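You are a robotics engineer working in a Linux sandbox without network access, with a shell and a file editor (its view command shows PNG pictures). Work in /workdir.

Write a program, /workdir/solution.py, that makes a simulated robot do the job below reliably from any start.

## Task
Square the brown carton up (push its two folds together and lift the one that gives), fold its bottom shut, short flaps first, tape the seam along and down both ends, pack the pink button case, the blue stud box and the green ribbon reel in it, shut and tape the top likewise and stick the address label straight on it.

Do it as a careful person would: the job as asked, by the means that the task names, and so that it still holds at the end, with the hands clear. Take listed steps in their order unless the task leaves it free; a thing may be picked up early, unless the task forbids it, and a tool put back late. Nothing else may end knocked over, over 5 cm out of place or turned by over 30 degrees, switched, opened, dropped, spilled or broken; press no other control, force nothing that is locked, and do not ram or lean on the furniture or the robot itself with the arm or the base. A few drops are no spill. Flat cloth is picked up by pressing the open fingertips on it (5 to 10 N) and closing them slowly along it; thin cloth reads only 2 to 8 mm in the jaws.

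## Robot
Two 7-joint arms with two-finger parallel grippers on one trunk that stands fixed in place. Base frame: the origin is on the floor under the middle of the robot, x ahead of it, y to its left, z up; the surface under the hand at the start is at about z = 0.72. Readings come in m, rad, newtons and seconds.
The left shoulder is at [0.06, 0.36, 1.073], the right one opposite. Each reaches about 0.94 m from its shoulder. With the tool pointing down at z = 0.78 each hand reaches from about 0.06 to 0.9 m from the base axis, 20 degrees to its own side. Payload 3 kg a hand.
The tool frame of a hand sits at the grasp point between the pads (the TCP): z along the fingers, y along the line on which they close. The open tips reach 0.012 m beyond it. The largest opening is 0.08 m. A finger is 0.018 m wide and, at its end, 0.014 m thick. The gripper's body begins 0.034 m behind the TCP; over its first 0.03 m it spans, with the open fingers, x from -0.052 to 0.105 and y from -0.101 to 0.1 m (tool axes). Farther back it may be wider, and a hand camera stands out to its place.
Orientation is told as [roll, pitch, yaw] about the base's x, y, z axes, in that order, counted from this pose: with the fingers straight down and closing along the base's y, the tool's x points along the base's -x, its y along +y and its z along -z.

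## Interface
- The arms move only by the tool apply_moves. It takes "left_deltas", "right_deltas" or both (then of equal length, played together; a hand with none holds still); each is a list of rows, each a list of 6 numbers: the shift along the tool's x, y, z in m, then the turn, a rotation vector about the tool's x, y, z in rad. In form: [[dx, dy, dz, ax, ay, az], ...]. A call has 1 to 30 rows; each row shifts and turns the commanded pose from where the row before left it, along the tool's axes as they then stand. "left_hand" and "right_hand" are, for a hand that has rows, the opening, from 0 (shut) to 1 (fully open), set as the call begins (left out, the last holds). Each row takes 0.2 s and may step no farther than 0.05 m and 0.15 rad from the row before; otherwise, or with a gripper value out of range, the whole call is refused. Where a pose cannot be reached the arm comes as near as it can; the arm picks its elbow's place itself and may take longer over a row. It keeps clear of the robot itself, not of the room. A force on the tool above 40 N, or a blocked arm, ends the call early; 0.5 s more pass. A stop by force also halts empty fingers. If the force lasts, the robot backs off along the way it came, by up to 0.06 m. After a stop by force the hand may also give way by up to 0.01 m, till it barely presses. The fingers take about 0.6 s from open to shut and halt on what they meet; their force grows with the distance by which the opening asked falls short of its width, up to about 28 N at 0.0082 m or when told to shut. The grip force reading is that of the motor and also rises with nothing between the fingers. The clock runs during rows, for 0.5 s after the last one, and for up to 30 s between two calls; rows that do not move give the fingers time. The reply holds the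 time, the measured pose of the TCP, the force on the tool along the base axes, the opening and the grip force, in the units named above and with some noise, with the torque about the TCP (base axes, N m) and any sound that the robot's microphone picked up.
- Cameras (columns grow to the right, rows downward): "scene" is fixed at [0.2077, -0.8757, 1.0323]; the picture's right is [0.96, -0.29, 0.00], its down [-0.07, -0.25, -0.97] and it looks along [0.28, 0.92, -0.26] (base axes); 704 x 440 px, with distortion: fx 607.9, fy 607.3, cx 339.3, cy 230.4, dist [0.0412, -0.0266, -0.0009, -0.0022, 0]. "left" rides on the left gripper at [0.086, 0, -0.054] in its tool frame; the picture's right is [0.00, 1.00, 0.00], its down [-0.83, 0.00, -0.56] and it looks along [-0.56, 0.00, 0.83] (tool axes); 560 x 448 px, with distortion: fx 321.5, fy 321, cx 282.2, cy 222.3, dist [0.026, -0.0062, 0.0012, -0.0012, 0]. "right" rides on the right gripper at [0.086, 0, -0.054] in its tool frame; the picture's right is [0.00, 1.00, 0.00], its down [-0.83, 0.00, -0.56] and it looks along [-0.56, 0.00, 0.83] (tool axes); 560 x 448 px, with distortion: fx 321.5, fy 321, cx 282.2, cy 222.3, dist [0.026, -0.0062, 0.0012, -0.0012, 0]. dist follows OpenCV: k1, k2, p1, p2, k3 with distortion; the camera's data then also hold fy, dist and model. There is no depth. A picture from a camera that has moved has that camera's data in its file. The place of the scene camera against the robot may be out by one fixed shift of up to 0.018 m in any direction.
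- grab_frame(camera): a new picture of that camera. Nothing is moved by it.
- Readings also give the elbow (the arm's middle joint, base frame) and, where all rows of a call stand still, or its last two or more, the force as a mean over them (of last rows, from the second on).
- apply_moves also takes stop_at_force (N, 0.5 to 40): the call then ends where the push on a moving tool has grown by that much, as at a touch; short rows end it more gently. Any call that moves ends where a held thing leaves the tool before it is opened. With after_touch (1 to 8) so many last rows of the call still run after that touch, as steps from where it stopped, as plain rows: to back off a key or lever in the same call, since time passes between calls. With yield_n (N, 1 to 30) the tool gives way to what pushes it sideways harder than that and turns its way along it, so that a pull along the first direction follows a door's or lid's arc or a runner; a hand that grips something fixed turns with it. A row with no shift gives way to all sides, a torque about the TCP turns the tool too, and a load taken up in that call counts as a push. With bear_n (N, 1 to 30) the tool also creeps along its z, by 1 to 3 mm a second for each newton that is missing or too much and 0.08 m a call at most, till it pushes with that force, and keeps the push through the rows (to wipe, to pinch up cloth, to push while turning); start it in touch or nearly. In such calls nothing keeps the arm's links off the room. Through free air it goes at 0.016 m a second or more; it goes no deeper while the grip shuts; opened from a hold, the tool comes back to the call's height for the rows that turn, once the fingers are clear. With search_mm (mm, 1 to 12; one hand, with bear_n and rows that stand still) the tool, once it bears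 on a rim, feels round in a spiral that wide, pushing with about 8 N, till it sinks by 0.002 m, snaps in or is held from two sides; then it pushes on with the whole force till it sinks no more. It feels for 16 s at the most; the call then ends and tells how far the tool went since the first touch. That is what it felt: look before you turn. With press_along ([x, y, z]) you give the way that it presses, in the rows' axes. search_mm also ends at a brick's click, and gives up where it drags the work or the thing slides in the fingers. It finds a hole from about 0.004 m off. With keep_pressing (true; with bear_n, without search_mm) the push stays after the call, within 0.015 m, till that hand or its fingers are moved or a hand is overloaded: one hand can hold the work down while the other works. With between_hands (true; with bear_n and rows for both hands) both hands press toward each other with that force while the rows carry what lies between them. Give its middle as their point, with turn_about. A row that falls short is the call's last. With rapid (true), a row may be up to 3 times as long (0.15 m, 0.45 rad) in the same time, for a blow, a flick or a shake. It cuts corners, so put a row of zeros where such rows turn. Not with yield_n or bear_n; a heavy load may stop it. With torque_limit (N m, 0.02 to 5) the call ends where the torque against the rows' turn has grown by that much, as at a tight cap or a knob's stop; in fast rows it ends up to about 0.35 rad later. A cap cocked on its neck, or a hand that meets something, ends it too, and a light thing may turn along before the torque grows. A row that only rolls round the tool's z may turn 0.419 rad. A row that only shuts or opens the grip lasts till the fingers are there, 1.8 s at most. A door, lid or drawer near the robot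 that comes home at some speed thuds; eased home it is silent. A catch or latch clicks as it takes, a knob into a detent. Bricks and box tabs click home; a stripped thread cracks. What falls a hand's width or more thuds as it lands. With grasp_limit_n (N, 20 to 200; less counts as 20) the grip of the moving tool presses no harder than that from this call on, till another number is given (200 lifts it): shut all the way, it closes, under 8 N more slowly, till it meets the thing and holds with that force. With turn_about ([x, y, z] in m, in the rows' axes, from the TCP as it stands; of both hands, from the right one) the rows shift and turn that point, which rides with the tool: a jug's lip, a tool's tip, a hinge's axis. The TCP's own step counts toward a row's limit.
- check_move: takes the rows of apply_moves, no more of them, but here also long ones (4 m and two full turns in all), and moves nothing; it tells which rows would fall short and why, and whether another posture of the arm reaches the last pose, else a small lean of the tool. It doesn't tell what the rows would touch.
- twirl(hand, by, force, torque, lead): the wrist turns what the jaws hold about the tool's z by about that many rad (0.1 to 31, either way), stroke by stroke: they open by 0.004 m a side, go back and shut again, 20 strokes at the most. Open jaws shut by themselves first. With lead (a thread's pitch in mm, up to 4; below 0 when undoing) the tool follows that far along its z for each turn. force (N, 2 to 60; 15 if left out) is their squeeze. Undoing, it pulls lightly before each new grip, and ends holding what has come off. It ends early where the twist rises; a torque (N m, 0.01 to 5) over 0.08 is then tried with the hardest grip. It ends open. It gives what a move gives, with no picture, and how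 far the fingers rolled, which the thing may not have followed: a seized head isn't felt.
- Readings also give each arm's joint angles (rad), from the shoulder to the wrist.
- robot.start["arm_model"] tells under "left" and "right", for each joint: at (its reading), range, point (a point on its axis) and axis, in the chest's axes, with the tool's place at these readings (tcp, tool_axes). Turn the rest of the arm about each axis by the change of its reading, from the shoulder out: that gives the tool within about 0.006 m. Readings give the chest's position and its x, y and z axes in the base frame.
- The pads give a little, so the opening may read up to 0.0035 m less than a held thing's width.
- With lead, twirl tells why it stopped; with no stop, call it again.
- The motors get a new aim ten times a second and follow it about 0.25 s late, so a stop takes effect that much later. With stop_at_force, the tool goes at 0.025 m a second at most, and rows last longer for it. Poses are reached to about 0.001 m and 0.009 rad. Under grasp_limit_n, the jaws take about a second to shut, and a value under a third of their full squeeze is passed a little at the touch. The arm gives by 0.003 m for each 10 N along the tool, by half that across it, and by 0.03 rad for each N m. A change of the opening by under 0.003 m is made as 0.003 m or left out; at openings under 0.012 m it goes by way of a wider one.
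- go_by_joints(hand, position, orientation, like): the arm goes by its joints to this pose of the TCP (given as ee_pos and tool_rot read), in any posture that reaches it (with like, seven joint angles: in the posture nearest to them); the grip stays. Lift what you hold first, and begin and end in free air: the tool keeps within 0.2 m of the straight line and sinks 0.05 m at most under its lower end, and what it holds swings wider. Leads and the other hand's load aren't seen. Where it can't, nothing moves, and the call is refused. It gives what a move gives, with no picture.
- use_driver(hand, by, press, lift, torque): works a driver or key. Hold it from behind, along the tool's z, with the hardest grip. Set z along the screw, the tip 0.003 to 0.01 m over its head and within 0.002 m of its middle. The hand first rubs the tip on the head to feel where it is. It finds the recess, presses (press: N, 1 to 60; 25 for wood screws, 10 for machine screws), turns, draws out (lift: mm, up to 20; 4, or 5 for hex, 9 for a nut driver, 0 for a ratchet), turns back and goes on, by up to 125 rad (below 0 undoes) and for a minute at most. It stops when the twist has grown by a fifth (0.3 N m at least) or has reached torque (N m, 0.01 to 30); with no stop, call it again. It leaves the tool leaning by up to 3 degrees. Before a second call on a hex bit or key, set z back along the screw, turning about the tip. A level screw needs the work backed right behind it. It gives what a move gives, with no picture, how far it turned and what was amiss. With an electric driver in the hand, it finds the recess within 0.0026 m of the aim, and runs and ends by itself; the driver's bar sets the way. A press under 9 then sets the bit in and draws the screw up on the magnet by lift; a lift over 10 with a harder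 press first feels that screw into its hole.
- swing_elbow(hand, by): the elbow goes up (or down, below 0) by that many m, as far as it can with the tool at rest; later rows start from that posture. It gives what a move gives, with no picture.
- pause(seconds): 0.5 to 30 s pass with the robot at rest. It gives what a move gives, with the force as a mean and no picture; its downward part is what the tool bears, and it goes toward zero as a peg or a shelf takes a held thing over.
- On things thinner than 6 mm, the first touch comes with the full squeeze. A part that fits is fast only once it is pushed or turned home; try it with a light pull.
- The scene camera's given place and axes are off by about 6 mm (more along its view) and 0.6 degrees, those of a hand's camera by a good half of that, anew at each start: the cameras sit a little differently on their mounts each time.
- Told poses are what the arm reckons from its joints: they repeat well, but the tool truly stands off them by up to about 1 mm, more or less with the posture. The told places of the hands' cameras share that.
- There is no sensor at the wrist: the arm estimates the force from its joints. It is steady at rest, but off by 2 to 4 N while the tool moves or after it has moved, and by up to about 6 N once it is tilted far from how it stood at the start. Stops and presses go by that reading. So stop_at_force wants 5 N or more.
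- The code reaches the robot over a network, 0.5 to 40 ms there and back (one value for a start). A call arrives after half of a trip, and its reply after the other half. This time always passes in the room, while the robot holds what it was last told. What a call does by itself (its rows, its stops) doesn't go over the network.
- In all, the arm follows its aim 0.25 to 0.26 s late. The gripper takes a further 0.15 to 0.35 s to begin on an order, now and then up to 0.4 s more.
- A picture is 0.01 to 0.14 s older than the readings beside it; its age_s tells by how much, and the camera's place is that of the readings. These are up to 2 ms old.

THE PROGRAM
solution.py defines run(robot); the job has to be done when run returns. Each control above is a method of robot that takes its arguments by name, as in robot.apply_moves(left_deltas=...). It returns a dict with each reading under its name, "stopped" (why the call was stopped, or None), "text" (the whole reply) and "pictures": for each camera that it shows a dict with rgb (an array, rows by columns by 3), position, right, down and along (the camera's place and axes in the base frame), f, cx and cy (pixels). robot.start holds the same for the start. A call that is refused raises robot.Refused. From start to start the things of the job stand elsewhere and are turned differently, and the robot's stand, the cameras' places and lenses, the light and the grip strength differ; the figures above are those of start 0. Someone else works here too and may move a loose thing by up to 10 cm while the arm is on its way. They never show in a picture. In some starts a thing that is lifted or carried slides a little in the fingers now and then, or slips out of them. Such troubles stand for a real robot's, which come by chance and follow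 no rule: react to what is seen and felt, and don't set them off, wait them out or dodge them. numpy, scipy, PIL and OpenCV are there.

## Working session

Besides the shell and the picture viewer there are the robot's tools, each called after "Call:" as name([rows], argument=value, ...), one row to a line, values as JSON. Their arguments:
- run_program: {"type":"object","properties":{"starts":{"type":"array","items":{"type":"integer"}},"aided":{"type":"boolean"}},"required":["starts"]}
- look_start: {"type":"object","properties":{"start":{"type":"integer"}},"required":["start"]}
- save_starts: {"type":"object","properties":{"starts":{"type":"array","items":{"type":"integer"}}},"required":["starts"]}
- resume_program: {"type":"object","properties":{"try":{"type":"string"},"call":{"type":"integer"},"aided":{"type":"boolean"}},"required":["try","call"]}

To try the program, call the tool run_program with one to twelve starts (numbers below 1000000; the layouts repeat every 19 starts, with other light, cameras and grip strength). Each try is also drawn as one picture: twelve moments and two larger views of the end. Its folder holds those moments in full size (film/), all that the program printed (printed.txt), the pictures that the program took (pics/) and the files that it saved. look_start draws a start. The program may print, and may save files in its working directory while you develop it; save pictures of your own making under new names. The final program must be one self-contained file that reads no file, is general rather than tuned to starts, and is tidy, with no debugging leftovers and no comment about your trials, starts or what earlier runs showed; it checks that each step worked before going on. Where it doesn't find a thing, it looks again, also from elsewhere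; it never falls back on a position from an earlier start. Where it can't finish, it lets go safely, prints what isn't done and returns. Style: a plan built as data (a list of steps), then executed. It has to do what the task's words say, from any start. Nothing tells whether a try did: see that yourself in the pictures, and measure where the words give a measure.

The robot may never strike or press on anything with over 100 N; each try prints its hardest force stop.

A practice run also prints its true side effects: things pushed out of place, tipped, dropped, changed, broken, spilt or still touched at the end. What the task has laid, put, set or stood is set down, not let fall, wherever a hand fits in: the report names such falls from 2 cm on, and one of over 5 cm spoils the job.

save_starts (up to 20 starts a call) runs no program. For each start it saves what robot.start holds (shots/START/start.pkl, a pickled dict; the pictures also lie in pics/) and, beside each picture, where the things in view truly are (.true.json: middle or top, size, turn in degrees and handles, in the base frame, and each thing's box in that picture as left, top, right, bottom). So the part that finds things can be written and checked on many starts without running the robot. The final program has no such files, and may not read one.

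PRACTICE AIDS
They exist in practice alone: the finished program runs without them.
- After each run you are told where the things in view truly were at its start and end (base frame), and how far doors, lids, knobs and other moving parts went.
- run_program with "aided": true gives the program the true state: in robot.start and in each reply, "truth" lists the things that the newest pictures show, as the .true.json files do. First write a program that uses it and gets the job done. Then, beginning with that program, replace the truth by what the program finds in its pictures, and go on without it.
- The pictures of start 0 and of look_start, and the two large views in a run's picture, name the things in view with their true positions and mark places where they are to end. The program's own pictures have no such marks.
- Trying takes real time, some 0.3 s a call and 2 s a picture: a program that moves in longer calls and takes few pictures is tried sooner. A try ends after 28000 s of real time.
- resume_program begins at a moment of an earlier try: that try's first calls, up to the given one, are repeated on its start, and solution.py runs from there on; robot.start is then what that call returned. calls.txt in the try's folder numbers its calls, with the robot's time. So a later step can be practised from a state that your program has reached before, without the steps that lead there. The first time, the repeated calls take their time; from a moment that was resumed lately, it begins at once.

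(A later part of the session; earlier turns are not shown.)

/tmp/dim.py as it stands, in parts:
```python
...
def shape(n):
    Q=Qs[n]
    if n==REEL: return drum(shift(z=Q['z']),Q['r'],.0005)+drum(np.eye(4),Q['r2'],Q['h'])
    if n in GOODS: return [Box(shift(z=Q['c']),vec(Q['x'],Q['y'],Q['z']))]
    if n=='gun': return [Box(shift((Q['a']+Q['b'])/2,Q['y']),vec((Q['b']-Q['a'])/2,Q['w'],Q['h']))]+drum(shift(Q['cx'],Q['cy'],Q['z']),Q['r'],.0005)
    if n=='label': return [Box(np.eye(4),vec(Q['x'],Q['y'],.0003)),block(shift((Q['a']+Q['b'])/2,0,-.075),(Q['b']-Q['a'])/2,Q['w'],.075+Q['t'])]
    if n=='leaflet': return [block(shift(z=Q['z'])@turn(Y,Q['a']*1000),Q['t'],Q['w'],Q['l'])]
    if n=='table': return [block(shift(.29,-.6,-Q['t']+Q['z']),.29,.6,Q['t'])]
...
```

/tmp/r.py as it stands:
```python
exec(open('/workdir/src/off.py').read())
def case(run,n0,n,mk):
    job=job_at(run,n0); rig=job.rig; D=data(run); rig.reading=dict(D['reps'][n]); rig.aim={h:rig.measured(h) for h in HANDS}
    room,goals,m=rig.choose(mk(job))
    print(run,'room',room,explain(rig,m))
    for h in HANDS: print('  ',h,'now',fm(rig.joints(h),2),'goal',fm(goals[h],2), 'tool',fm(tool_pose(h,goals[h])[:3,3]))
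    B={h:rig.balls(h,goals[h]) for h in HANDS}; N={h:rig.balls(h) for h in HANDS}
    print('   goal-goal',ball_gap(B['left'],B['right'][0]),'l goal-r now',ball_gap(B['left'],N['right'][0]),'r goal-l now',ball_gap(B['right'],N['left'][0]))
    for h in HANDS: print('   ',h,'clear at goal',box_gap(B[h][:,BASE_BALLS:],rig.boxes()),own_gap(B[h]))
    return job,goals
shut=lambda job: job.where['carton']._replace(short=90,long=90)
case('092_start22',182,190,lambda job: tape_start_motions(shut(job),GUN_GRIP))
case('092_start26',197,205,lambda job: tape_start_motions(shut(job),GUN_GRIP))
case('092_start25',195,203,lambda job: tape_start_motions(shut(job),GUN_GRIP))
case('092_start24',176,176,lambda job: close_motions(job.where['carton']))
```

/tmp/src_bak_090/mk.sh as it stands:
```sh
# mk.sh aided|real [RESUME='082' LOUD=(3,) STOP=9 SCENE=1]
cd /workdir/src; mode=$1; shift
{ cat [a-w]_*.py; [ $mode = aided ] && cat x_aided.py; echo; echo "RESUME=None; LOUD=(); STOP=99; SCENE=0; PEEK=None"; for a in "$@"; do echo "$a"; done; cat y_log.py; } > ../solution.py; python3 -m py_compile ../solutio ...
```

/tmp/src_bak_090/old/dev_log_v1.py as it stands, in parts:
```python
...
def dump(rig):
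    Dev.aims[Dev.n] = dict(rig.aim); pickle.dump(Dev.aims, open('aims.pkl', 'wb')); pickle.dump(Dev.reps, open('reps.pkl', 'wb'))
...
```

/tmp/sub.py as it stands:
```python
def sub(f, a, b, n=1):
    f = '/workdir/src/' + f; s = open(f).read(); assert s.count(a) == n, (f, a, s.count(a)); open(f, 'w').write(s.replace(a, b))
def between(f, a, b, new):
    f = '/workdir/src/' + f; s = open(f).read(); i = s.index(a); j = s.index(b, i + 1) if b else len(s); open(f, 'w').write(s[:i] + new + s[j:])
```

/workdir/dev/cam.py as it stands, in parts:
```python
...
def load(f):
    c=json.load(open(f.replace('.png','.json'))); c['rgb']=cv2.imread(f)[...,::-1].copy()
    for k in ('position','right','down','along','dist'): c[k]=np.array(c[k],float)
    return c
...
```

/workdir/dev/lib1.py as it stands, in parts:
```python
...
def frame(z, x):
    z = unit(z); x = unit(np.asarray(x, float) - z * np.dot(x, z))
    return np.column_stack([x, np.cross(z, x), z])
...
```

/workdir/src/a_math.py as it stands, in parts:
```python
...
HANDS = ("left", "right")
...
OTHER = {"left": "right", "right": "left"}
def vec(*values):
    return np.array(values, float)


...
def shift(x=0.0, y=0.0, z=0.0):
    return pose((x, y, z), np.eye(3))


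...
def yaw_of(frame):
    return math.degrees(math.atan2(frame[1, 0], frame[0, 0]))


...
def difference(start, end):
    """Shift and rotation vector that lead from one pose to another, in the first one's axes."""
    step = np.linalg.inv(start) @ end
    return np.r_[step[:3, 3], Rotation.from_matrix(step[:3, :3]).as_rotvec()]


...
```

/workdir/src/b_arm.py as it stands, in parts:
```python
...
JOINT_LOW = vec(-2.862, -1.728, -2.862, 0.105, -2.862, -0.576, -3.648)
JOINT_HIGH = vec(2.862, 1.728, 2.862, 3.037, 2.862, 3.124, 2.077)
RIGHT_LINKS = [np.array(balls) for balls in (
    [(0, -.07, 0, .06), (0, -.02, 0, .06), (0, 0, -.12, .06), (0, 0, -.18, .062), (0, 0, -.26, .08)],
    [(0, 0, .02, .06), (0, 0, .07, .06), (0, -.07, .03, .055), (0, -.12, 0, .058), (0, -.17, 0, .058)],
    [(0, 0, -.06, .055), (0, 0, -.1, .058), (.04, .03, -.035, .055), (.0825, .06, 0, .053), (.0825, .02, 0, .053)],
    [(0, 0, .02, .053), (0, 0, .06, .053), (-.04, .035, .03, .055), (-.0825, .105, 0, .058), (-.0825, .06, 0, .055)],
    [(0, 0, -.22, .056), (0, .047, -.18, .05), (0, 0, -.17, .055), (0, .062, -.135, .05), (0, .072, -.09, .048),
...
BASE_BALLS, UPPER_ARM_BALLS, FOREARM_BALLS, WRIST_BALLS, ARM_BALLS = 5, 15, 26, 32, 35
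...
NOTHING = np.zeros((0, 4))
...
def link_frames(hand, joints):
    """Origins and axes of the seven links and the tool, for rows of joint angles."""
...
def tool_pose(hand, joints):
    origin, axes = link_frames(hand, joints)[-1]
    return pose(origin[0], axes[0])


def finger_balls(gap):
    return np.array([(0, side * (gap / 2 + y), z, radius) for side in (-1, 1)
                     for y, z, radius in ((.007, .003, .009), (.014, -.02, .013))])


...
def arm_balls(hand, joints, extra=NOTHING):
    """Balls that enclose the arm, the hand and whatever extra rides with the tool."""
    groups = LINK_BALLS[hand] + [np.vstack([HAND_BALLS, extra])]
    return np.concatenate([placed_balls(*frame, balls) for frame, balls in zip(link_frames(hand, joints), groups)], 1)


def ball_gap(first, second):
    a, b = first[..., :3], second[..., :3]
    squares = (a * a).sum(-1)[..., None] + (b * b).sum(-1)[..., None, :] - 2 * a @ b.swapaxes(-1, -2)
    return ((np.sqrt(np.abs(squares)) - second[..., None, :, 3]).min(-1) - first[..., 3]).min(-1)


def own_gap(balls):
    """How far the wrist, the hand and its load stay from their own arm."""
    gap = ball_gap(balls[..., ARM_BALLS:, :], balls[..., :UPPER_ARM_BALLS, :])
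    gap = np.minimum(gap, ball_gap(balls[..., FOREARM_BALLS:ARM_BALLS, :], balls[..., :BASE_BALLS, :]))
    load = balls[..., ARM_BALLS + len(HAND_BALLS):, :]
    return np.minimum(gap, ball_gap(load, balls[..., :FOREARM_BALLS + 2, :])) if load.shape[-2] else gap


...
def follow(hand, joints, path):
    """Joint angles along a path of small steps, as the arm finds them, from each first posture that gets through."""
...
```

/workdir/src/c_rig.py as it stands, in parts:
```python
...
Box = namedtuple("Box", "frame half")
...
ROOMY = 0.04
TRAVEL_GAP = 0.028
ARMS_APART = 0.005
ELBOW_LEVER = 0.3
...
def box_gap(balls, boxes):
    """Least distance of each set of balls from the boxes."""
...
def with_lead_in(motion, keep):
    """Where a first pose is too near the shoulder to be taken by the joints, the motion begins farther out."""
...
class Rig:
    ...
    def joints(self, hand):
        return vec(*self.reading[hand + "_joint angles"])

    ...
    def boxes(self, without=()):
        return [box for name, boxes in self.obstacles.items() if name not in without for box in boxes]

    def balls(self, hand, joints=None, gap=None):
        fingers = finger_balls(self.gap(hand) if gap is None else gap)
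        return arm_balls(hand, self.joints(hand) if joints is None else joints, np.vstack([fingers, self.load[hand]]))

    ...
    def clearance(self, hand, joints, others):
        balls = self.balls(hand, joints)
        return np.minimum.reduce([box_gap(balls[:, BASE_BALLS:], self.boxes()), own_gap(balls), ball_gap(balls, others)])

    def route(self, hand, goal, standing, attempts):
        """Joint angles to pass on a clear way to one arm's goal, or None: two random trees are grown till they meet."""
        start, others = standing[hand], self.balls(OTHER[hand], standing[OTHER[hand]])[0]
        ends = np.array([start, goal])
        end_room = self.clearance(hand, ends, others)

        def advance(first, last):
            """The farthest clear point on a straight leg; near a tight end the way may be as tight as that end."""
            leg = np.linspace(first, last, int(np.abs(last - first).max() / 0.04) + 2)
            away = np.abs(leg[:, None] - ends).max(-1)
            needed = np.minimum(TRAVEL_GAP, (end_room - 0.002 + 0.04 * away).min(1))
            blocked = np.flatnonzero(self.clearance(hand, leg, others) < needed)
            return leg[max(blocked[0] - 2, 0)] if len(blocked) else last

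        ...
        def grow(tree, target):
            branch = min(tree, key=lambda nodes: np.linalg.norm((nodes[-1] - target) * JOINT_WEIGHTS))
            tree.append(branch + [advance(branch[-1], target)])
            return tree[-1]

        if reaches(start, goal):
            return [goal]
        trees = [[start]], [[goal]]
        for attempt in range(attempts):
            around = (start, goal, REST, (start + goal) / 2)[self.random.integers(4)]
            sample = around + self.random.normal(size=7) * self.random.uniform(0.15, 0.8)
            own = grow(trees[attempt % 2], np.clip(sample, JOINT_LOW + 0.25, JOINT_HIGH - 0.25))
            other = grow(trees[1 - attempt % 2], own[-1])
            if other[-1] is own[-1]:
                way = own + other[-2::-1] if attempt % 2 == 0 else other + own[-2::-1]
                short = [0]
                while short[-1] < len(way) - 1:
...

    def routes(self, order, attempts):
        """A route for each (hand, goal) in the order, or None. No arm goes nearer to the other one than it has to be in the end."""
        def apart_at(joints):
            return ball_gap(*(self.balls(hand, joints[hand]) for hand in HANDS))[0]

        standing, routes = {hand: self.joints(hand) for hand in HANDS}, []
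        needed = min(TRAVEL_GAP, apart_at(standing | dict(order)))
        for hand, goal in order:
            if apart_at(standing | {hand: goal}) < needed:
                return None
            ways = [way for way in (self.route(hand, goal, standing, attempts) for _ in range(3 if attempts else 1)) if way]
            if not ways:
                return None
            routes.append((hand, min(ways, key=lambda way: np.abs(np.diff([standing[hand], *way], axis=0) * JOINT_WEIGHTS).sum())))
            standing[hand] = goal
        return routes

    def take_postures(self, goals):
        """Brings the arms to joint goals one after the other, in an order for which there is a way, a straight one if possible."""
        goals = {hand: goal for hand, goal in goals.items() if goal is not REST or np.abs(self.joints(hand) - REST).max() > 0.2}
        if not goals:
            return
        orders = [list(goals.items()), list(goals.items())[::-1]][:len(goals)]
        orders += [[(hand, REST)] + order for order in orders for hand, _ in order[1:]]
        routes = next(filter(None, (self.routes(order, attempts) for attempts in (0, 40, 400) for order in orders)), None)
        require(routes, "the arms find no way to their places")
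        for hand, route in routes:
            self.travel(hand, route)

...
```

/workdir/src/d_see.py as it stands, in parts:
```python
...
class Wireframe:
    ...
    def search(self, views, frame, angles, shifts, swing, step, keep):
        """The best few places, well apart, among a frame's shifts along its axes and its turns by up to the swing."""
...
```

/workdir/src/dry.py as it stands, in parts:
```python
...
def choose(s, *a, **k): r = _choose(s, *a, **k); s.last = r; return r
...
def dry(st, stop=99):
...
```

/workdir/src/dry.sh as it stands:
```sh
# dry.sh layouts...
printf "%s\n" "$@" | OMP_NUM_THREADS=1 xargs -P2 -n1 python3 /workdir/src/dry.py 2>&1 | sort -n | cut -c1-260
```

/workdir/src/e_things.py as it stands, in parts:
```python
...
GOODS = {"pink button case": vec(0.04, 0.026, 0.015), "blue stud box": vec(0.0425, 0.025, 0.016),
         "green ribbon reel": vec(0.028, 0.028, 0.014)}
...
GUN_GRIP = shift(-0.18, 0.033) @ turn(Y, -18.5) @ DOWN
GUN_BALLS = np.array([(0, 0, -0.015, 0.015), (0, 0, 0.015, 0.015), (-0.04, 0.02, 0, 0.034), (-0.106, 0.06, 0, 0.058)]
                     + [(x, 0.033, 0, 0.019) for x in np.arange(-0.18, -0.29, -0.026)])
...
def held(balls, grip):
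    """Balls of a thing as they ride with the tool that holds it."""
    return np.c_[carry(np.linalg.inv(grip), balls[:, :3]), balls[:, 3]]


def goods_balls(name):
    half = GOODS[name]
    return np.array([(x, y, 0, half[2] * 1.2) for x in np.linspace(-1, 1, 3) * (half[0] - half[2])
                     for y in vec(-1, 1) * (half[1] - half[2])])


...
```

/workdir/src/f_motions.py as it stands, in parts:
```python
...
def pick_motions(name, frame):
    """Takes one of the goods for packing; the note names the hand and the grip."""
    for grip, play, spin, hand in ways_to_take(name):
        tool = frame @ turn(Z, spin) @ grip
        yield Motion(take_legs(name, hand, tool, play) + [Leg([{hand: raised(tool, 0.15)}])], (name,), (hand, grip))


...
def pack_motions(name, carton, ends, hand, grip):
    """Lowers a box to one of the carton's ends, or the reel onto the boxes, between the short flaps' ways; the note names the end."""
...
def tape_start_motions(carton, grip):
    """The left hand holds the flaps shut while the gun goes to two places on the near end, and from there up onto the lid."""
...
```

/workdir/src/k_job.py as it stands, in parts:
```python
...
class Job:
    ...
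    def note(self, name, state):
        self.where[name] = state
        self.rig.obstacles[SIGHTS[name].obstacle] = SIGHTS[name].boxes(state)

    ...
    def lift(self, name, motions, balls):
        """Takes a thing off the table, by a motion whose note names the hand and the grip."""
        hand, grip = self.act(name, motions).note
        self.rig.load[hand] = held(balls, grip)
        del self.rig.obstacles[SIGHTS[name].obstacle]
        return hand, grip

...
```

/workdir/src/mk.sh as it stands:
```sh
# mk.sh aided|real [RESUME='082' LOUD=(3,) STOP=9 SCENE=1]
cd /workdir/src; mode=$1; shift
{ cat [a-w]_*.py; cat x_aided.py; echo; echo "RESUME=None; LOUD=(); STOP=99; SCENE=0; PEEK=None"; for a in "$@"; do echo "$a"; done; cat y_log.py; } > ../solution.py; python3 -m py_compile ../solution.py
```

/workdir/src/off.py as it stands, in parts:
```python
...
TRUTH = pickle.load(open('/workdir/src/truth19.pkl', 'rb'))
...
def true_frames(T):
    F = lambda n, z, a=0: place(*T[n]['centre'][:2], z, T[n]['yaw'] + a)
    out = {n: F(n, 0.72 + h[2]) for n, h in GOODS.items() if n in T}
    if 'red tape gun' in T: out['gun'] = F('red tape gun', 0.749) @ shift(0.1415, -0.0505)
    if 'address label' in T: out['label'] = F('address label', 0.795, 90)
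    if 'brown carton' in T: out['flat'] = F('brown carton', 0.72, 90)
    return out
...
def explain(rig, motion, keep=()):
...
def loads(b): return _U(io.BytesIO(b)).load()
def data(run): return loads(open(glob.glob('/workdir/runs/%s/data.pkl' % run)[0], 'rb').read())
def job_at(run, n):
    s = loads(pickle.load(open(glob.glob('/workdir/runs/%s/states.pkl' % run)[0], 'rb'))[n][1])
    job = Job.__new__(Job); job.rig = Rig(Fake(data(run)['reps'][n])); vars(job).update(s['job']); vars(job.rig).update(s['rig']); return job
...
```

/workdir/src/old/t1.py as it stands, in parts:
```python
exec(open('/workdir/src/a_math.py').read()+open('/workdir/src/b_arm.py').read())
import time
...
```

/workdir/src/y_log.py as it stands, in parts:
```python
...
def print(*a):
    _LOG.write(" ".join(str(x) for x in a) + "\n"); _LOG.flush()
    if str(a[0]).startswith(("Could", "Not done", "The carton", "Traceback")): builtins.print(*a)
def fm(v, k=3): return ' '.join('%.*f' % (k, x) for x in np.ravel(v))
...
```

```bash
cd /workdir; cat > /tmp/r3.py <<'E'
exec(open('/tmp/r.py').read().split("case('092_start22'")[0])
job,goals=case('094_start43',200,207,lambda job: tape_start_motions(shut(job),GUN_GRIP))
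rig=job.rig
print(fm(job.where['carton'].frame[:3,3]), yaw_of(job.where['carton'].frame))
others=rig.balls('right',goals['right'])[0]
T=tool_pose('left',goals['left'])
print('elbows',[fm(link_frames(h,goals[h])[3][0]) for h in HANDS], 'wrists',[fm(link_frames(h,goals[h])[5][0]) for h in HANDS])
for d in itertools.product((-1,0,1),repeat=3):
    if not any(d): continue
    u=vec(*d)/np.linalg.norm(d)
    w=follow('left',goals['left'],[shift(*u*s)@T for s in np.arange(0.03,0.31,0.03)])
    if len(w): 
        b=rig.balls('left',w[0]); c=rig.clearance('left',w[0],others)
        if c[1]>0.015: print(d,fm(c*1000,0))
b=rig.balls('left',goals['left'])[0]; D=np.linalg.norm(b[:,None,:3]-others[None,:,:3],axis=2)-b[:,None,3]-others[None,:,3]
k=np.argsort(D.ravel())[:8]; print([(int(i//len(others)),int(i%len(others)),round(float(D.ravel()[i]),3)) for i in k])
print(box_gap(b[None,BASE_BALLS:],rig.boxes()))
E
python3 /tmp/r3.py
```

```text
094_start43 room 0.017955903 17 arms @46%; 46 r:own @98%
   left now 0.83 -0.20 -0.52 1.99 0.72 1.36 -1.71 goal 0.81 0.85 0.62 1.17 -0.83 1.34 1.83 tool 0.392 -0.319 0.983
   right now 0.71 0.44 -0.49 1.62 0.76 2.29 0.62 goal 0.71 0.44 -0.48 1.62 0.76 2.29 0.62 tool 0.455 -0.093 1.104
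   goal-goal [0.0238] l goal-r now [0.0239] r goal-l now [0.1289]
    left clear at goal [0.0393] [0.1299]
    right clear at goal [0.012] [0.07]
0.402 -0.272 0.720 -16.250603451562693
elbows ['0.219 0.123 1.232', '0.237 -0.260 1.329'] wrists ['0.318 -0.254 1.185', '0.611 -0.177 1.242']
(-1, 0, -1) 24 19 -0 -8 -4 -2 -12 -30 -42 -62 -68
(-1, 1, -1) 24 23 5 -2 -3 -3 15 27 42 59 65
(0, 1, -1) 24 20 -1 -7 -4 -22 -43 -60 -54 -65 -57
(0, 1, 0) 24 20 19 19 18 18 8 -9 -17 -11 -13
(1, 1, -1) 24 22 11 -8 -11 -15 -31 -36 -62 -82 -76
(1, 1, 0) 24 31 37 25 10 -13 -35 -45 -56 -57 -54
(1, 1, 1) 24 15 7 -3 -26 -55 -79 -87 -94 -82 -71
[(30, 16, 0.024), (23, 13, 0.031), (24, 13, 0.031), (30, 15, 0.036), (25, 13, 0.041), (30, 17, 0.041), (22, 13, 0.044), (25, 12, 0.045)]
[0.0393]
```

```bash
cd /workdir; cat > /tmp/r4.py <<'E'
exec(open('/tmp/r.py').read().split("case('092_start22'")[0])
for st in range(19):
    F=true_frames(TRUTH[st]); print(st,'gun',fm(F['gun'][:2,3],2),'label',fm(F['label'][:2,3],2),'mid %.3f'%((F['gun'][1,3]+F['label'][1,3])/2+.02), 'front %.3f'%(TRUTH[st]['leaflet']['centre'][0]-0.49))
job,goals=case('094_start43',200,207,lambda job: tape_start_motions(shut(job),GUN_GRIP))
rig=job.rig
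for g in (0.028,0.02,0.015,0.01):
    TRAVEL_GAP=g
    t=time.time(); r=[rig.route('left',goals['left'],{h:rig.joints(h) for h in HANDS},400) for _ in range(4)]; print(g,[w and len(w) for w in r],'%.1f'%(time.time()-t))
E
python3 /tmp/r4.py
```

```text
0 gun 0.61 -0.50 label 0.56 0.10 mid -0.183 front 0.253
1 gun 0.65 -0.47 label 0.63 0.16 mid -0.139 front 0.303
2 gun 0.59 -0.47 label 0.55 0.10 mid -0.163 front 0.240
3 gun 0.60 -0.55 label 0.62 0.04 mid -0.234 front 0.253
4 gun 0.65 -0.46 label 0.64 0.15 mid -0.132 front 0.303
5 gun 0.60 -0.60 label 0.60 0.02 mid -0.271 front 0.253
6 gun 0.69 -0.51 label 0.56 0.16 mid -0.158 front 0.253
7 gun 0.70 -0.49 label 0.67 0.11 mid -0.173 front 0.354
8 gun 0.61 -0.44 label 0.55 0.20 mid -0.103 front 0.253
9 gun 0.68 -0.52 label 0.70 0.10 mid -0.187 front 0.338
10 gun 0.65 -0.60 label 0.63 -0.01 mid -0.287 front 0.303
11 gun 0.70 -0.50 label 0.70 0.12 mid -0.172 front 0.353
12 gun 0.68 -0.57 label 0.70 0.03 mid -0.247 front 0.353
13 gun 0.72 -0.56 label 0.65 0.06 mid -0.227 front 0.353
14 gun 0.61 -0.50 label 0.56 0.10 mid -0.183 front 0.253
15 gun 0.60 -0.56 label 0.55 0.01 mid -0.257 front 0.253
16 gun 0.61 -0.50 label 0.58 0.15 mid -0.155 front 0.253
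17 gun 0.58 -0.47 label 0.60 0.09 mid -0.172 front 0.253
18 gun 0.60 -0.59 label 0.54 0.06 mid -0.241 front 0.256
094_start43 room 0.017955903 17 arms @46%; 46 r:own @98%
   left now 0.83 -0.20 -0.52 1.99 0.72 1.36 -1.71 goal 0.81 0.85 0.62 1.17 -0.83 1.34 1.83 tool 0.392 -0.319 0.983
   right now 0.71 0.44 -0.49 1.62 0.76 2.29 0.62 goal 0.71 0.44 -0.48 1.62 0.76 2.29 0.62 tool 0.455 -0.093 1.104
   goal-goal [0.0238] l goal-r now [0.0239] r goal-l now [0.1289]
    left clear at goal [0.0393] [0.1299]
    right clear at goal [0.012] [0.07]
0.028 [None, None, None, None] 23.3
0.02 [4, None, 4, 5] 16.3
0.015 [4, 4, 4, None] 13.9
0.01 [4, 3, 4, 5] 8.2
```

```bash
cd /workdir; grep -n -B3 -A22 "REFUSED" runs/094_start45/log.txt | cut -c1-230 | head -60; grep -h REFUSED runs/09*/log.txt runs/100*/log.txt | cut -c1-160; sed -n 285,296p runs/094_start45/calls.txt | cut -c1-200
```

```text
40-== 8 @272 t=555 (1070s) tape the bottom
41-   gun truth [0.546, 0.014, 1.066] -110.0 90 fit 0.547 0.014 1.065
42-   find 279 held s0.52/0.11 off -1 -0 -0.1   
43:   REFUSED 290 go_by_joints: it found no way there; nothing moved left -1.10 -0.90 1.93 1.75 0.40 0.77 0.99
44-   TEXT 291 ['left hand out of reach, approached as far as the arm can: row 9 (row 9: the arm would meet the other arm; short by 0.006 m and 0.017 rad)']
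45-Could not tape the bottom: a pose was out of reach
46-   TEXT 292 ['right hand out of reach, approached as far as the arm can: row 9 (row 9: the arm would meet the other arm; short by 0.009 m and 0.0 rad)']
47-Could not let go: a pose was out of reach
48-== 7 @292 t=597 (1144s) take the tape gun
49-   find 300 carton s0.28/0.51 off 0 -0 0.1 84 82 89 90 88  
50-   room 300 -1000
51-Could not take the tape gun: there is no room for the hands
52-== 7 @310 t=632 (1209s) take the tape gun
53-   find 316 carton s0.26/0.88 off -0 0 -0.2 83 83 89 90 88  
54-   (321 red tape gun 0.458 -0.415 1.134 0.0 -> 0.550 -0.466 0.749 9.0 t0)
55-   find 321 tape s0.45/0.28 off -1 -2 -0.4   ERR -1 -3 -0.9
56-== 8 @330 t=665 (1254s) tape the bottom
57-   gun truth [0.546, 0.014, 1.066] -113.0 90 fit 0.546 0.014 1.065
58-   find 338 held s0.50/0.11 off -0 -0 0.1   
59-   heard 376 ['snap']
60-== 9 @379 t=783 (1488s) put the tape gun back
61-   (393 red tape gun 0.546 0.014 1.066 -113.0 -> 0.551 -0.465 0.749 9.0 t0)
62-   find 393 tape s0.44/0.28 off 1 -2 -0.6   
63-   find 398 pink s0.21/0.17 off -1 -1 0.7   
64-   find 401 blue s0.44/0.14 off 0 0 0.2   
65-   find 406 green s0.53/0.08 off -0 0   
   REFUSED 150 go_by_joints: it found no way there; nothing moved right 0.59 -0.24 -1.43 2.68 -0.37 2.01 -0.30
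   REFUSED 507 go_by_joints: it found no way there; nothing moved right 0.74 0.72 0.10 1.71 1.59 2.32 0.05
   REFUSED 313 go_by_joints: it found no way there; nothing moved right -1.90 1.48 2.43 2.16 -0.52 1.09 0.23
   REFUSED 479 go_by_joints: it found no way there; nothing moved right -2.06 0.64 1.14 2.39 2.06 2.46 0.02
   REFUSED 480 go_by_joints: it found no way there; nothing moved right -2.07 -0.12 1.63 1.87 1.74 2.48 0.43
   REFUSED 522 go_by_joints: it found no way there; nothing moved right -2.61 1.48 2.13 1.95 -0.39 1.14 0.12
   REFUSED 450 go_by_joints: it found no way there; nothing moved left -1.21 -0.65 1.80 1.88 1.19 1.29 1.61
   REFUSED 212 go_by_joints: it found no way there; nothing moved right 0.94 0.22 -1.60 2.11 1.23 1.09 -2.45
   REFUSED 290 go_by_joints: it found no way there; nothing moved left -1.10 -0.90 1.93 1.75 0.40 0.77 0.99
285 581.6 s go_by_joints
286 583.4 s go_by_joints
287 585.4 s go_by_joints
288 587.4 s go_by_joints
289 589.5 s go_by_joints
290 591.5 s go_by_joints
291 593.8 s apply_moves
292 596.9 s apply_moves
293 599.2 s go_by_joints
294 601.0 s go_by_joints
295 603.5 s go_by_joints
296 605.4 s go_by_joints
```

```bash
cd /workdir; cat > /tmp/r5.py <<'E'
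exec(open('/workdir/src/off.py').read())
run='094_start45'; job=job_at(run,272); rig=job.rig; D=data(run)['reps']
for n in range(279,295):
    r=D[n]; rig.reading=dict(r); B={h:rig.balls(h)[0] for h in HANDS}
    d=np.linalg.norm(B['left'][:,None,:3]-B['right'][None,:,:3],axis=2)-B['left'][:,None,3]-B['right'][None,:,3]; k=np.unravel_index(d.argmin(),d.shape)
    print(n,r['control'][:5],fm(rig.joints('left'),2),'|',fm(rig.joints('right'),2),'gap %.3f'%d.min(),int(k[0]),int(k[1]))
rig.reading=dict(D[290]); a=rig.joints('left'); b=vec(-1.10,-0.90,1.93,1.75,0.40,0.77,0.99)
print(fm(1000*ball_gap(rig.balls('left',np.linspace(a,b,12)),rig.balls('right')[0]),0))
print(fm(job.where['carton'].frame[:3,3]))
E
python3 /tmp/r5.py
```

```text
279 grab_ -0.80 0.27 0.98 1.57 0.56 1.60 -1.80 | -0.25 1.08 1.17 1.15 0.20 1.97 1.40 gap 0.130 58 46
280 go_by -0.80 0.27 0.98 1.57 0.56 1.60 -1.80 | -0.13 1.03 1.22 1.11 0.22 1.92 1.37 gap 0.057 58 46
281 go_by -0.80 0.27 0.98 1.57 0.56 1.60 -1.80 | -0.30 1.23 1.37 1.16 0.03 1.95 1.50 gap 0.129 58 46
282 go_by -0.98 0.35 1.21 1.57 0.73 1.54 -1.22 | -0.30 1.22 1.37 1.16 0.04 1.95 1.51 gap 0.147 58 46
283 go_by -1.12 0.42 1.40 1.55 0.91 1.49 -0.64 | -0.30 1.22 1.37 1.16 0.04 1.95 1.51 gap 0.172 58 54
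284 go_by -1.27 0.30 1.80 1.73 1.16 1.54 -1.44 | -0.30 1.22 1.37 1.16 0.04 1.95 1.51 gap 0.086 54 68
285 go_by -1.25 0.29 2.12 1.91 1.32 1.49 -2.21 | -0.30 1.22 1.37 1.16 0.04 1.95 1.51 gap 0.114 30 68
286 go_by -1.35 0.17 2.48 2.09 1.57 1.54 -3.01 | -0.30 1.22 1.37 1.16 0.04 1.95 1.51 gap 0.129 54 13
287 go_by -1.31 -0.08 2.34 2.00 1.28 1.38 -2.03 | -0.30 1.22 1.37 1.16 0.04 1.95 1.51 gap 0.053 46 13
288 go_by -1.23 -0.33 2.17 1.90 1.00 1.22 -1.06 | -0.30 1.22 1.37 1.16 0.04 1.95 1.51 gap 0.091 50 14
289 go_by -1.18 -0.58 2.03 1.81 0.71 1.06 -0.08 | -0.30 1.22 1.37 1.16 0.04 1.95 1.51 gap 0.066 42 15
290 go_by -1.14 -0.83 1.89 1.72 0.43 0.89 0.90 | -0.30 1.22 1.37 1.16 0.04 1.95 1.51 gap 0.034 42 17
291 apply -1.10 -0.92 1.91 1.74 0.44 0.79 0.95 | -0.30 1.22 1.37 1.16 0.04 1.95 1.51 gap 0.020 30 13
292 apply -1.10 -0.91 1.91 1.74 0.44 0.79 0.95 | -0.24 1.13 1.35 1.02 0.15 2.04 1.57 gap -0.002 30 13
293 go_by -1.10 -0.92 1.91 1.74 0.44 0.79 0.95 | -0.38 0.56 0.99 1.41 0.08 1.83 0.72 gap 0.062 30 13
294 go_by -1.10 -0.92 1.91 1.74 0.44 0.79 0.95 | -0.59 0.03 0.76 1.80 -0.05 1.62 -0.09 gap 0.058 25 6
34 33 32 31 28 26 24 22 21 20 20 20
0.472 -0.173 0.720
```

```bash
cd /workdir; cat > /tmp/r6.py <<'E'
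exec(open('/workdir/src/off.py').read())
run='094_start45'; job=job_at(run,272); rig=job.rig; D=data(run)['reps']
rig.load['right']=held(GUN_BALLS,GUN_GRIP)
names=sum(([ 'L%d'%(i+1)]*len(b) for i,b in enumerate(RIGHT_LINKS)),[])+['hand']*16+['cam']*5+['fing']*4+['load']*30
def pairs(r):
    rig.reading=dict(r); B={h:rig.balls(h)[0] for h in HANDS}
    d=np.linalg.norm(B['left'][:,None,:3]-B['right'][None,:,:3],axis=2)-B['left'][:,None,3]-B['right'][None,:,3]; best={}
    for i in range(len(d)):
        for j in range(d.shape[1]):
            k=(names[i],names[j]); 
            if d[i,j]<best.get(k,(1,))[0]: best[k]=(d[i,j],i,j)
    return ' '.join('%s-%s:%d(%d,%d)'%(*k,1000*v[0],v[1],v[2]) for k,v in sorted(best.items(),key=lambda kv:kv[1])[:5])
for n in (290,291,292): print(n,pairs(D[n]))
# the tightest arm-to-arm moments that went through, per pair of parts
seen={}
for f in sorted(glob.glob('/workdir/runs/09[0-9]_*/data.pkl')+glob.glob('/workdir/runs/100_*/data.pkl')):
    R=loads(open(f,'rb').read())['reps']; rig.load['right']=NOTHING
    for n,r in R.items():
        if r['control']=='grab_frame': continue
        rig.reading=dict(r); B={h:rig.balls(h)[0] for h in HANDS}
        d=np.linalg.norm(B['left'][:,None,:3]-B['right'][None,:,:3],axis=2)-B['left'][:,None,3]-B['right'][None,:,3]
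        for i,j in zip(*np.nonzero(d<0.035)):
            k=(names[i],names[j]); 
            if d[i,j]<seen.get(k,(1,))[0]: seen[k]=(d[i,j],f.split('/')[-2],n,r['control'][:5])
for k,v in sorted(seen.items(),key=lambda kv:kv[1][0]): print(k,'%d'%(1000*v[0]),*v[1:])
E
python3 /tmp/r6.py; grep -h "meet" runs/0[6-9]*/log.txt runs/0[0-9]*/printed.txt 2>/dev/null | cut -c1-200 | sort | uniq | head -20
```

```text
290 hand-L4:34(42,17) L6-L3:40(30,13) hand-L5:42(42,20) hand-L3:63(42,14) L7-L5:64(32,20)
291 L6-L3:20(30,13) hand-L4:29(42,16) L6-L4:51(31,15) L7-L4:60(32,15) L7-L3:61(32,14)
292 L6-L3:-2(30,13) hand-L4:27(42,16) L6-L4:29(31,15) L7-L4:48(32,15) L7-L3:57(32,14)
('L6', 'L3') -2 094_start45 292 apply
('L7', 'L3') 20 092_start25 515 go_by
('hand', 'L5') 26 092_start25 514 go_by
('L5', 'L2') 26 094_start45 464 apply
('fing', 'hand') 27 094_start21 591 go_by
('L5', 'L4') 27 092_start23 106 apply
('fing', 'L5') 27 092_start25 514 go_by
('hand', 'L4') 27 094_start45 563 apply
('L6', 'L5') 28 094_start21 195 go_by
('L6', 'L4') 29 094_start45 292 apply
('cam', 'hand') 29 092_start24 87 go_by
('fing', 'cam') 30 097_start41 192 go_by
('hand', 'L3') 32 094_start21 491 go_by
('fing', 'L6') 33 094_start19 381 go_by
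('L5', 'L3') 33 094_start43 98 go_by
('hand', 'hand') 34 092_start25 517 go_by
('fing', 'fing') 34 092_start25 477 pause
   TEXT 291 ['left hand out of reach, approached as far as the arm can: row 9 (row 9: the arm would meet the other arm; short by 0.006 m and 0.017 rad)']
   TEXT 292 ['right hand out of reach, approached as far as the arm can: row 9 (row 9: the arm would meet the other arm; short by 0.009 m and 0.0 rad)']
  TEXT 447 ['left hand out of reach, approached as far as the arm can: row 1 (row 1: the arm would meet the other arm; short by 0.014 m and 0.0 rad)'] None
```

```bash
cd /workdir; cat > /tmp/ed.py <<'E'
exec(open('/tmp/sub.py').read())
sub('c_rig.py','TRAVEL_GAP = 0.028\n','Effort = namedtuple("Effort", "samples gap")\nEFFORTS = [Effort(0, 0.028), Effort(40, 0.028), Effort(250, 0.028), Effort(250, 0.02), Effort(600, 0.013)]\n')
sub('c_rig.py','def route(self, hand, goal, standing, attempts):','def route(self, hand, goal, standing, effort):')
sub('c_rig.py','needed = np.minimum(TRAVEL_GAP, (end_room','needed = np.minimum(effort.gap, (end_room')
sub('c_rig.py','for attempt in range(attempts):','for attempt in range(effort.samples):')
sub('c_rig.py','def routes(self, order, attempts):','def routes(self, order, effort):')
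sub('c_rig.py','needed = min(TRAVEL_GAP, apart_at','needed = min(effort.gap, apart_at')
sub('c_rig.py','ways = [way for way in (self.route(hand, goal, standing, attempts) for _ in range(3 if attempts else 1)) if way]',
 'ways = list(itertools.takewhile(bool, (self.route(hand, goal, standing, effort) for _ in range(3 if effort.samples else 1))))')
sub('c_rig.py','(self.routes(order, attempts) for attempts in (0, 40, 400) for order in orders)','(self.routes(order, effort) for effort in EFFORTS for order in orders)')
E
python3 /tmp/ed.py; grep -n TRAVEL_GAP src/*.py
cat > /tmp/e.py <<'E'
def experiment(job):
    rig = job.rig; R = np.random.default_rng(1); out = []
    rig.obstacles['table'] = [Box(shift(0.6, 0, 0.62), vec(0.4, 1.2, 0.27))]; rig.obstacles['wall'] = [Box(shift(0.9, 0, 1.0), vec(0.1, 1.2, 1.0))]
    seeds = [(vec(-1.10,-0.90,1.93,1.75,0.40,0.77,0.99), vec(-0.30,1.22,1.37,1.16,0.04,1.95,1.51)), (vec(0.81,0.85,0.62,1.17,-0.83,1.34,1.83), vec(0.71,0.44,-0.48,1.62,0.76,2.29,0.62)), (vec(-0.80,0.27,0.98,1.57,0.56,1.60,-1.80), vec(-0.13,1.03,1.22,1.11,0.22,1.92,1.37))]
    for k in range(15):
        while True:
            q = {h: np.clip(s + R.normal(size=7) * 0.25, JOINT_LOW + 0.3, JOINT_HIGH - 0.3) for h, s in zip(HANDS, seeds[k % 3])}
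            B = {h: rig.balls(h, q[h]) for h in HANDS}
            if 0.045 < ball_gap(B['left'], B['right'])[0] < 0.07 and all(box_gap(B[h][:, BASE_BALLS:], rig.boxes())[0] > 0.035 and own_gap(B[h])[0] > 0.05 for h in HANDS): break
        try: rig.take_postures(q)
        except Trouble as e: print('skip', e); continue
        for h in HANDS:
            n = 0
            for _ in range(60):
                u = R.normal(size=3); u /= np.linalg.norm(u); path = [shift(*u * 0.004 * (i + 1)) @ rig.aim[h] for i in range(30)]
                w = follow(h, rig.joints(h), path)
                if not len(w) or ball_gap(rig.balls(h, w[0]), rig.balls(OTHER[h])[0]).min() > -0.01: continue
                rows = [difference(a, b).tolist() for a, b in zip([rig.aim[h]] + path, path)]
                rep = rig.robot.check_move(**{h + '_deltas': rows}); out.append((h, {x: rig.joints(x) for x in HANDS}, w[0], rep['text'])); n += 1
                if len(out) < 3: print(rep['text'])
                if n == 4: break
        pickle.dump(out, open('checks.pkl', 'wb'))
E
bash src/mk.sh real "$(cat /tmp/e.py)"; (PLAN=1 nohup bash src/dry.sh 5 10 15 18 > /tmp/dry1.txt 2>&1 &)
```

```text
(no output)
```

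Call:
run_program(starts=[26])

```text
start 26: the program ran to its end; ended at 244 s after 213 calls; force stops 0; side effects: none; picture: runs/101_start26/film.png
truly, at the start (base frame, m): brown carton middle [0.516, -0.107, 0.722], turned -86.0 degrees; pink button case middle [0.417, 0.127, 0.735], turned 147.0 degrees; brown carton inside top [0.474, -0.109, 0.793], turned -86.0 degrees; blue stud box middle [0.518, 0.065, 0.736], turned 108.0 degrees; green ribbon reel middle [0.697, -0.033, 0.734], turned -74.0 degrees; address label middle [0.669, 0.108, 0.795], turned -86.0 degrees; label feeder middle [0.695, 0.11, 0.757], turned -86.0 degrees; brown carton back bottom flap middle [0.441, -0.252, 0.731], turned to 0.0 degrees (shut 90.0, open 0.0); brown carton back wall middle [0.525, -0.246, 0.731], turned to 178.0 degrees (shut 90.0, open 0.0); brown carton back top flap middle [0.609, -0.241, 0.731], turned to 0.0 degrees (shut 90.0, open 0.0); red tape gun middle [0.549, -0.463, 0.749], turned 8.0 degrees; brown carton front bottom flap middle [0.433, -0.112, 0.722], turned to 0.0 degrees (shut 90.0, open 0.0); brown carton left bottom flap middle [0.435, -0.077, 0.728], turned to 0.0 degrees (shut 90.0, open 0.0); brown carton left wall middle [0.514, -0.072, 0.728], turned to 2.0 degrees (shut 90.0, open 0.0); brown carton front top flap middle [0.6, -0.102, 0.722], turned to 0.0 degrees (shut 90.0, open 0.0); brown carton left top flap middle [0.594, -0.067, 0.728], turned to 0.0 degrees (shut 90.0, open 0.0)
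truly, at the end (base frame, m): brown carton middle [0.516, -0.107, 0.722], turned -86.0 degrees; pink button case middle [0.417, 0.127, 0.735], turned 147.0 degrees; blue stud box middle [0.518, 0.065, 0.736], turned 108.0 degrees; green ribbon reel middle [0.697, -0.033, 0.734], turned -74.0 degrees; address label middle [0.669, 0.108, 0.795], turned -86.0 degrees
truly, parts that move: brown carton back bottom flap turns from 90 (shut) to 0 (open) degrees: 0 at the start, 0 to 0 on the way, 0 at the end; brown carton back wall turns from 90 (shut) to 0 (open) degrees: 178 at the start, 178 to 178 on the way, 178 at the end; brown carton back top flap turns from 90 (shut) to 0 (open) degrees: 0 at the start, 0 to 0 on the way, 0 at the end; brown carton front bottom flap turns from 90 (shut) to 0 (open) degrees: 0 at the start, 0 to 0 on the way, 0 at the end; brown carton left bottom flap turns from 90 (shut) to 0 (open) degrees: 0 at the start, 0 to 0 on the way, 0 at the end; brown carton left wall turns from 90 (shut) to 0 (open) degrees: 2 at the start, 2 to 2 on the way, 2 at the end; brown carton front top flap turns from 90 (shut) to 0 (open) degrees: 0 at the start, 0 to 0 on the way, 0 at the end; brown carton left top flap turns from 90 (shut) to 0 (open) degrees: 0 at the start, 0 to 0 on the way, 0 at the end
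```

```bash
cd /workdir; head -30 runs/101_start26/log.txt | cut -c1-400; cat /tmp/dry1.txt
```

```text
left hand would fall short: row 29, 30 (row 29: the arm would meet the other arm; short by 0.004 m and 0.0 rad; no clear posture reaches the last pose from here; it does with the tool turned by [-0.244, -0.017, -0.087] rad about the base axes)
every row is in reach
   travel 60 right 2 off 0.21
   travel 70 left 1 off 0.29
   travel 104 right 3 off 0.28
skip the arms find no way to their places
== end @118 t=243 (304s) cpu 20 {'go_by_joints': 219}
5 53s arms 24@8 | 0.400 -0.271 -15 4s; 8:route 21s; 8:route 4s; 16:room -15; 16 FAIL there is no room for the hands
10 66s arms 24@3 | 0.420 -0.285 -19 4s; 8:route 50s; 8 FAIL the arms find no way to their places
15 77s arms 16@8 | 0.400 -0.281 -21 18s; 8:route 29s; 16:room -23; 16 FAIL there is no room for the hands
18 47s arms 16@16 | 0.400 -0.241 -15 4s; 21:route 9s
```

```bash
cd /workdir; cat > /tmp/r7.py <<'E'
exec(open('/workdir/src/off.py').read())
import re
names=sum(([ 'L%d'%(i+1)]*len(b) for i,b in enumerate(RIGHT_LINKS)),[])+['hand']*16+['cam']*5+['fing']*4
C=pickle.load(open('/workdir/runs/101_start26/checks.pkl','rb')); fb=finger_balls(0.08)
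def pairs(h,q,qo,k=2):
    a=arm_balls(h,q,fb)[0]; b=arm_balls(OTHER[h],qo,fb)[0]
    d=np.linalg.norm(a[:,None,:3]-b[None,:,:3],axis=2)-a[:,None,3]-b[None,:,3]; best={}
    for i,j in zip(*np.nonzero(d<0.08)):
        key=(names[i],names[j])
        if d[i,j]<best.get(key,(1,))[0]: best[key]=(d[i,j],i,j)
    v=sorted(best.items(),key=lambda kv:kv[1]); return (v[0][1][0] if v else 1), ' '.join('%s-%s:%d(%d,%d)'%(*key,1000*x[0],x[1],x[2]) for key,x in v[:k])
rows=[]
for h,q,w,text in C:
    m=re.search(r'\(row (\d+): ([^;]*)',text)
    if m: r=int(m[1]); g,t=pairs(h,w[r],q[OTHER[h]]); rows.append((g,h[0],r,t,'' if 'meet the other' in m[2] else m[2]))
    else: g,t=min(pairs(h,x,q[OTHER[h]]) for x in w); rows.append((g,h[0],'ok',t,''))
for r in sorted(rows,key=lambda r:-r[0]): print(*r[1:])
E
python3 /tmp/r7.py
```

```text
r 4 fing-L2:30(58,6) hand-L2:64(41,7) 
r 5 fing-L2:28(58,6) hand-L2:66(41,7) 
r 5 fing-L2:28(58,6) hand-L2:66(41,7) 
r 5 fing-L2:27(58,7) hand-L2:61(41,7) 
l 26 L2-hand:16(9,41) L3-hand:18(11,41) 
r 11 L7-L4:12(34,19) hand-L4:15(42,19) 
r 10 L7-L4:12(34,19) hand-L4:20(42,19) 
r 30 L3-L6:11(14,30) L4-L6:13(15,30) the arm is stretched
r 11 L7-L4:9(33,19) hand-L4:18(42,19) 
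l 22 L6-L3:5(30,13) L5-L3:14(27,13) 
l 20 fing-L7:4(56,32) hand-hand:6(35,46) 
l 18 cam-L5:4(53,24) fing-L5:7(58,21) 
l 21 fing-L6:3(56,31) fing-L7:12(56,32) 
r 23 L6-fing:2(31,56) L7-fing:11(32,56) 
l 24 L6-L4:0(30,16) L5-L4:18(26,16) 
r 25 hand-L6:-1(35,30) fing-L6:10(57,31) 
r 21 fing-L6:-2(56,30) hand-L6:21(49,31) 
l 20 fing-L5:-3(58,23) cam-L5:13(54,25) 
l 19 fing-L5:-3(56,23) hand-L5:35(36,23) 
r 15 fing-L6:-3(56,31) fing-L7:26(56,32) 
r 16 hand-L6:-4(46,31) hand-L7:11(46,32) 
r 17 hand-L6:-4(46,31) hand-L7:26(41,32) 
l 21 fing-L5:-4(58,21) cam-L5:-1(53,25) 
l 17 L6-hand:-7(31,41) L7-hand:25(32,41) 
r 21 L6-L4:-7(31,19) hand-L3:13(48,13) 
r 19 fing-L6:-8(56,30) hand-L6:25(35,30) 
l 29 L6-L4:-8(30,17) L6-L5:23(30,20) 
l 21 L6-fing:-9(30,58) L6-hand:18(30,38) 
l 21 L6-L3:-9(30,13) L5-L3:-1(27,13) 
l 24 L6-fing:-10(30,56) L6-hand:30(30,36) 
l ok L4-L7:-10(19,33) L4-hand:-5(19,42) 
r ok L5-cam:-10(25,53) L5-fing:18(23,56) 
l ok L4-L6:-10(19,31) L4-L7:-6(19,32) 
l ok L5-L6:-10(22,30) L4-L6:29(18,30) 
l 29 L6-L4:-10(30,17) L6-L3:6(30,14) 
r 30 L6-L3:-11(30,13) L6-L4:28(30,15) 
r ok cam-hand:-12(52,36) hand-fing:-5(39,56) 
l 18 L6-fing:-13(30,56) L6-hand:19(30,37) 
r 15 hand-L6:-13(35,30) fing-L6:-1(57,30) 
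l 27 fing-L6:-13(58,30) hand-L6:3(49,30) 
l ok fing-cam:-13(57,52) hand-cam:10(36,54) 
l 29 L6-cam:-13(31,54) L6-L5:22(30,24) 
l ok L6-L4:-14(30,16) L6-L3:40(30,14) 
l 22 L6-L6:-14(30,28) L5-L5:6(27,22) 
l ok L4-L7:-14(19,32) L4-L6:-13(19,31) 
r ok cam-hand:-14(54,42) hand-hand:10(38,35) 
l 23 fing-L6:-15(58,30) hand-L6:24(39,30) 
l 29 fing-L6:-15(58,30) hand-L6:17(38,30) 
r 16 hand-L6:-16(35,30) fing-L6:-1(57,30) 
l 30 L6-cam:-16(31,53) L6-L5:14(30,24) 
r ok L3-L5:-16(13,27) L4-L6:-5(18,30) 
r 23 L6-L4:-16(30,18) L6-L5:-1(30,20) 
l 28 L6-L3:-16(30,13) L5-L3:25(27,13) 
l 25 L6-L5:-16(30,20) L6-L4:-16(30,18) 
l 27 L6-fing:-17(30,57) L6-hand:-13(30,36) 
l 20 fing-L6:-17(58,30) hand-L6:21(40,30) 
r ok L5-cam:-17(25,54) L5-fing:23(21,58) 
l 22 L6-L6:-17(30,28) L5-L5:21(25,22) 
l 28 L6-cam:-17(30,53) L6-L5:32(30,24) 
r 24 L6-L6:-17(28,30) L7-L6:-7(34,30) 
r 25 cam-L6:-18(53,30) hand-L6:27(37,30) 
r ok hand-hand:-18(46,35) hand-fing:16(41,57) 
r ok L5-cam:-18(27,54) L5-fing:-9(23,58) 
r 19 L6-L5:-19(30,20) L6-L4:-13(30,18) 
l 30 L6-L4:-19(30,16) L5-L2:36(27,7) 
l 29 L6-L5:-19(30,24) cam-fing:-19(53,59) 
r 24 cam-L6:-19(53,30) hand-L6:25(36,30) 
l ok L4-L7:-19(19,32) L4-L6:-13(19,31) 
l ok L6-fing:-19(30,58) L6-hand:0(30,39) 
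l 29 L6-L4:-20(30,16) L6-L3:35(30,14) 
r ok L5-L6:-20(20,30) L4-L6:-6(18,30) 
l ok L5-L6:-21(20,30) L4-L6:4(18,30) 
l ok hand-hand:-21(42,41) hand-fing:16(42,59) 
r ok hand-fing:-23(45,56) cam-cam:4(54,51) 
r ok L3-L6:-23(13,30) L3-L5:6(13,27) 
r 29 fing-L5:-24(56,22) L7-L6:-23(32,30) 
r ok hand-fing:-25(45,56) L7-hand:5(32,35) 
r 26 cam-L6:-25(53,30) fing-L6:46(58,31) 
l ok hand-hand:-26(42,41) hand-fing:0(43,59) 
r 30 cam-L6:-26(54,30) L5-L6:48(27,30) 
l ok L6-L5:-26(30,22) L5-L4:11(27,17) 
r 29 L4-L6:-26(16,30) L3-L6:38(14,30) 
r ok L5-cam:-27(25,53) L5-fing:8(21,58) 
r 22 L6-L5:-27(30,21) L6-L4:1(30,18) 
l 27 L6-cam:-27(30,53) L6-L5:47(30,25) 
l 24 L6-hand:-27(30,42) L6-L7:-8(30,34) 
l 28 fing-hand:-28(57,46) hand-hand:-16(36,46) 
r ok hand-cam:-29(41,51) L5-L6:-3(25,30) 
l ok L5-L6:-29(20,30) L4-L6:-18(18,30) 
r 25 L6-L6:-29(28,30) L7-L6:-4(33,30) 
l 28 L7-hand:-30(32,41) L6-cam:-17(30,54) 
r 27 L4-L6:-31(18,30) L4-L5:-17(16,27) 
r 29 L4-L5:-33(16,22) L3-L5:-13(14,21) 
l ok L5-L6:-34(22,30) L4-L6:5(18,30) 
r ok L6-L6:-39(28,30) L5-L6:-5(26,30) 
```

```bash
cd /workdir; cat > /tmp/ed.py <<'E'
exec(open('/tmp/sub.py').read())
sub('b_arm.py','(.0825, .06, 0, .053), (.0825, .02, 0, .053)]','(.0825, .06, 0, .066), (.0825, .02, 0, .055)]')
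sub('b_arm.py','[(0, 0, .02, .053), (0, 0, .06, .053),','[(0, 0, .02, .055), (0, 0, .06, .066),')
E
python3 /tmp/ed.py; cat > /tmp/r8.py <<'E'
import sys; sys.argv=sys.argv[:1]
exec(open('/workdir/src/dry.py').read())
job=dry(5,16); rig=job.rig; name=list(GOODS)[1]
print(job.packed, {n:fm(job.where[n][:2,3])+' %.0f'%yaw_of(job.where[n]) for n in GOODS}, fm(job.where['label'][:2,3]))
r,g,m=rig.choose(pick_motions(name,job.where[name])); print('pick',r,m.note[0],explain(rig,m))
hand,grip=job.lift(name, lambda frame: pick_motions(name, frame), goods_balls(name))
for e in (1,-1):
  for h in HANDS:
    rig.load={x:held(goods_balls(name),grip) if x==h else NOTHING for x in HANDS}
    for m in pack_motions(name,job.where['carton'],[e],h,grip): print(h,e,explain(rig,with_lead_in(m,())))
E
python3 /tmp/r8.py
```

```text
5 60s arms 11@8 | 0.400 -0.271 -15 0s; 8:route 32s; 8:room 6
{'pink button case': 1} {'pink button case': '0.385 -0.016 65', 'blue stud box': '0.487 -0.024 55', 'green ribbon reel': '0.572 -0.392 -5'} 0.600 0.021
pick 0.012783607573101416 left 12 l:carton b53 @58%; 30 l:feeder b47 @58%
left 1 61 l:stand b13 @71%; 74 l:carton b31 @52%
right 1 63 r:own @33%; 70 r:carton b27 @52%
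left -1 73 l:carton b27 @57%; 100 l:stand b13 @23%
right -1 41 r:stand b13 @0%; 64 r:carton b27 @52%
```

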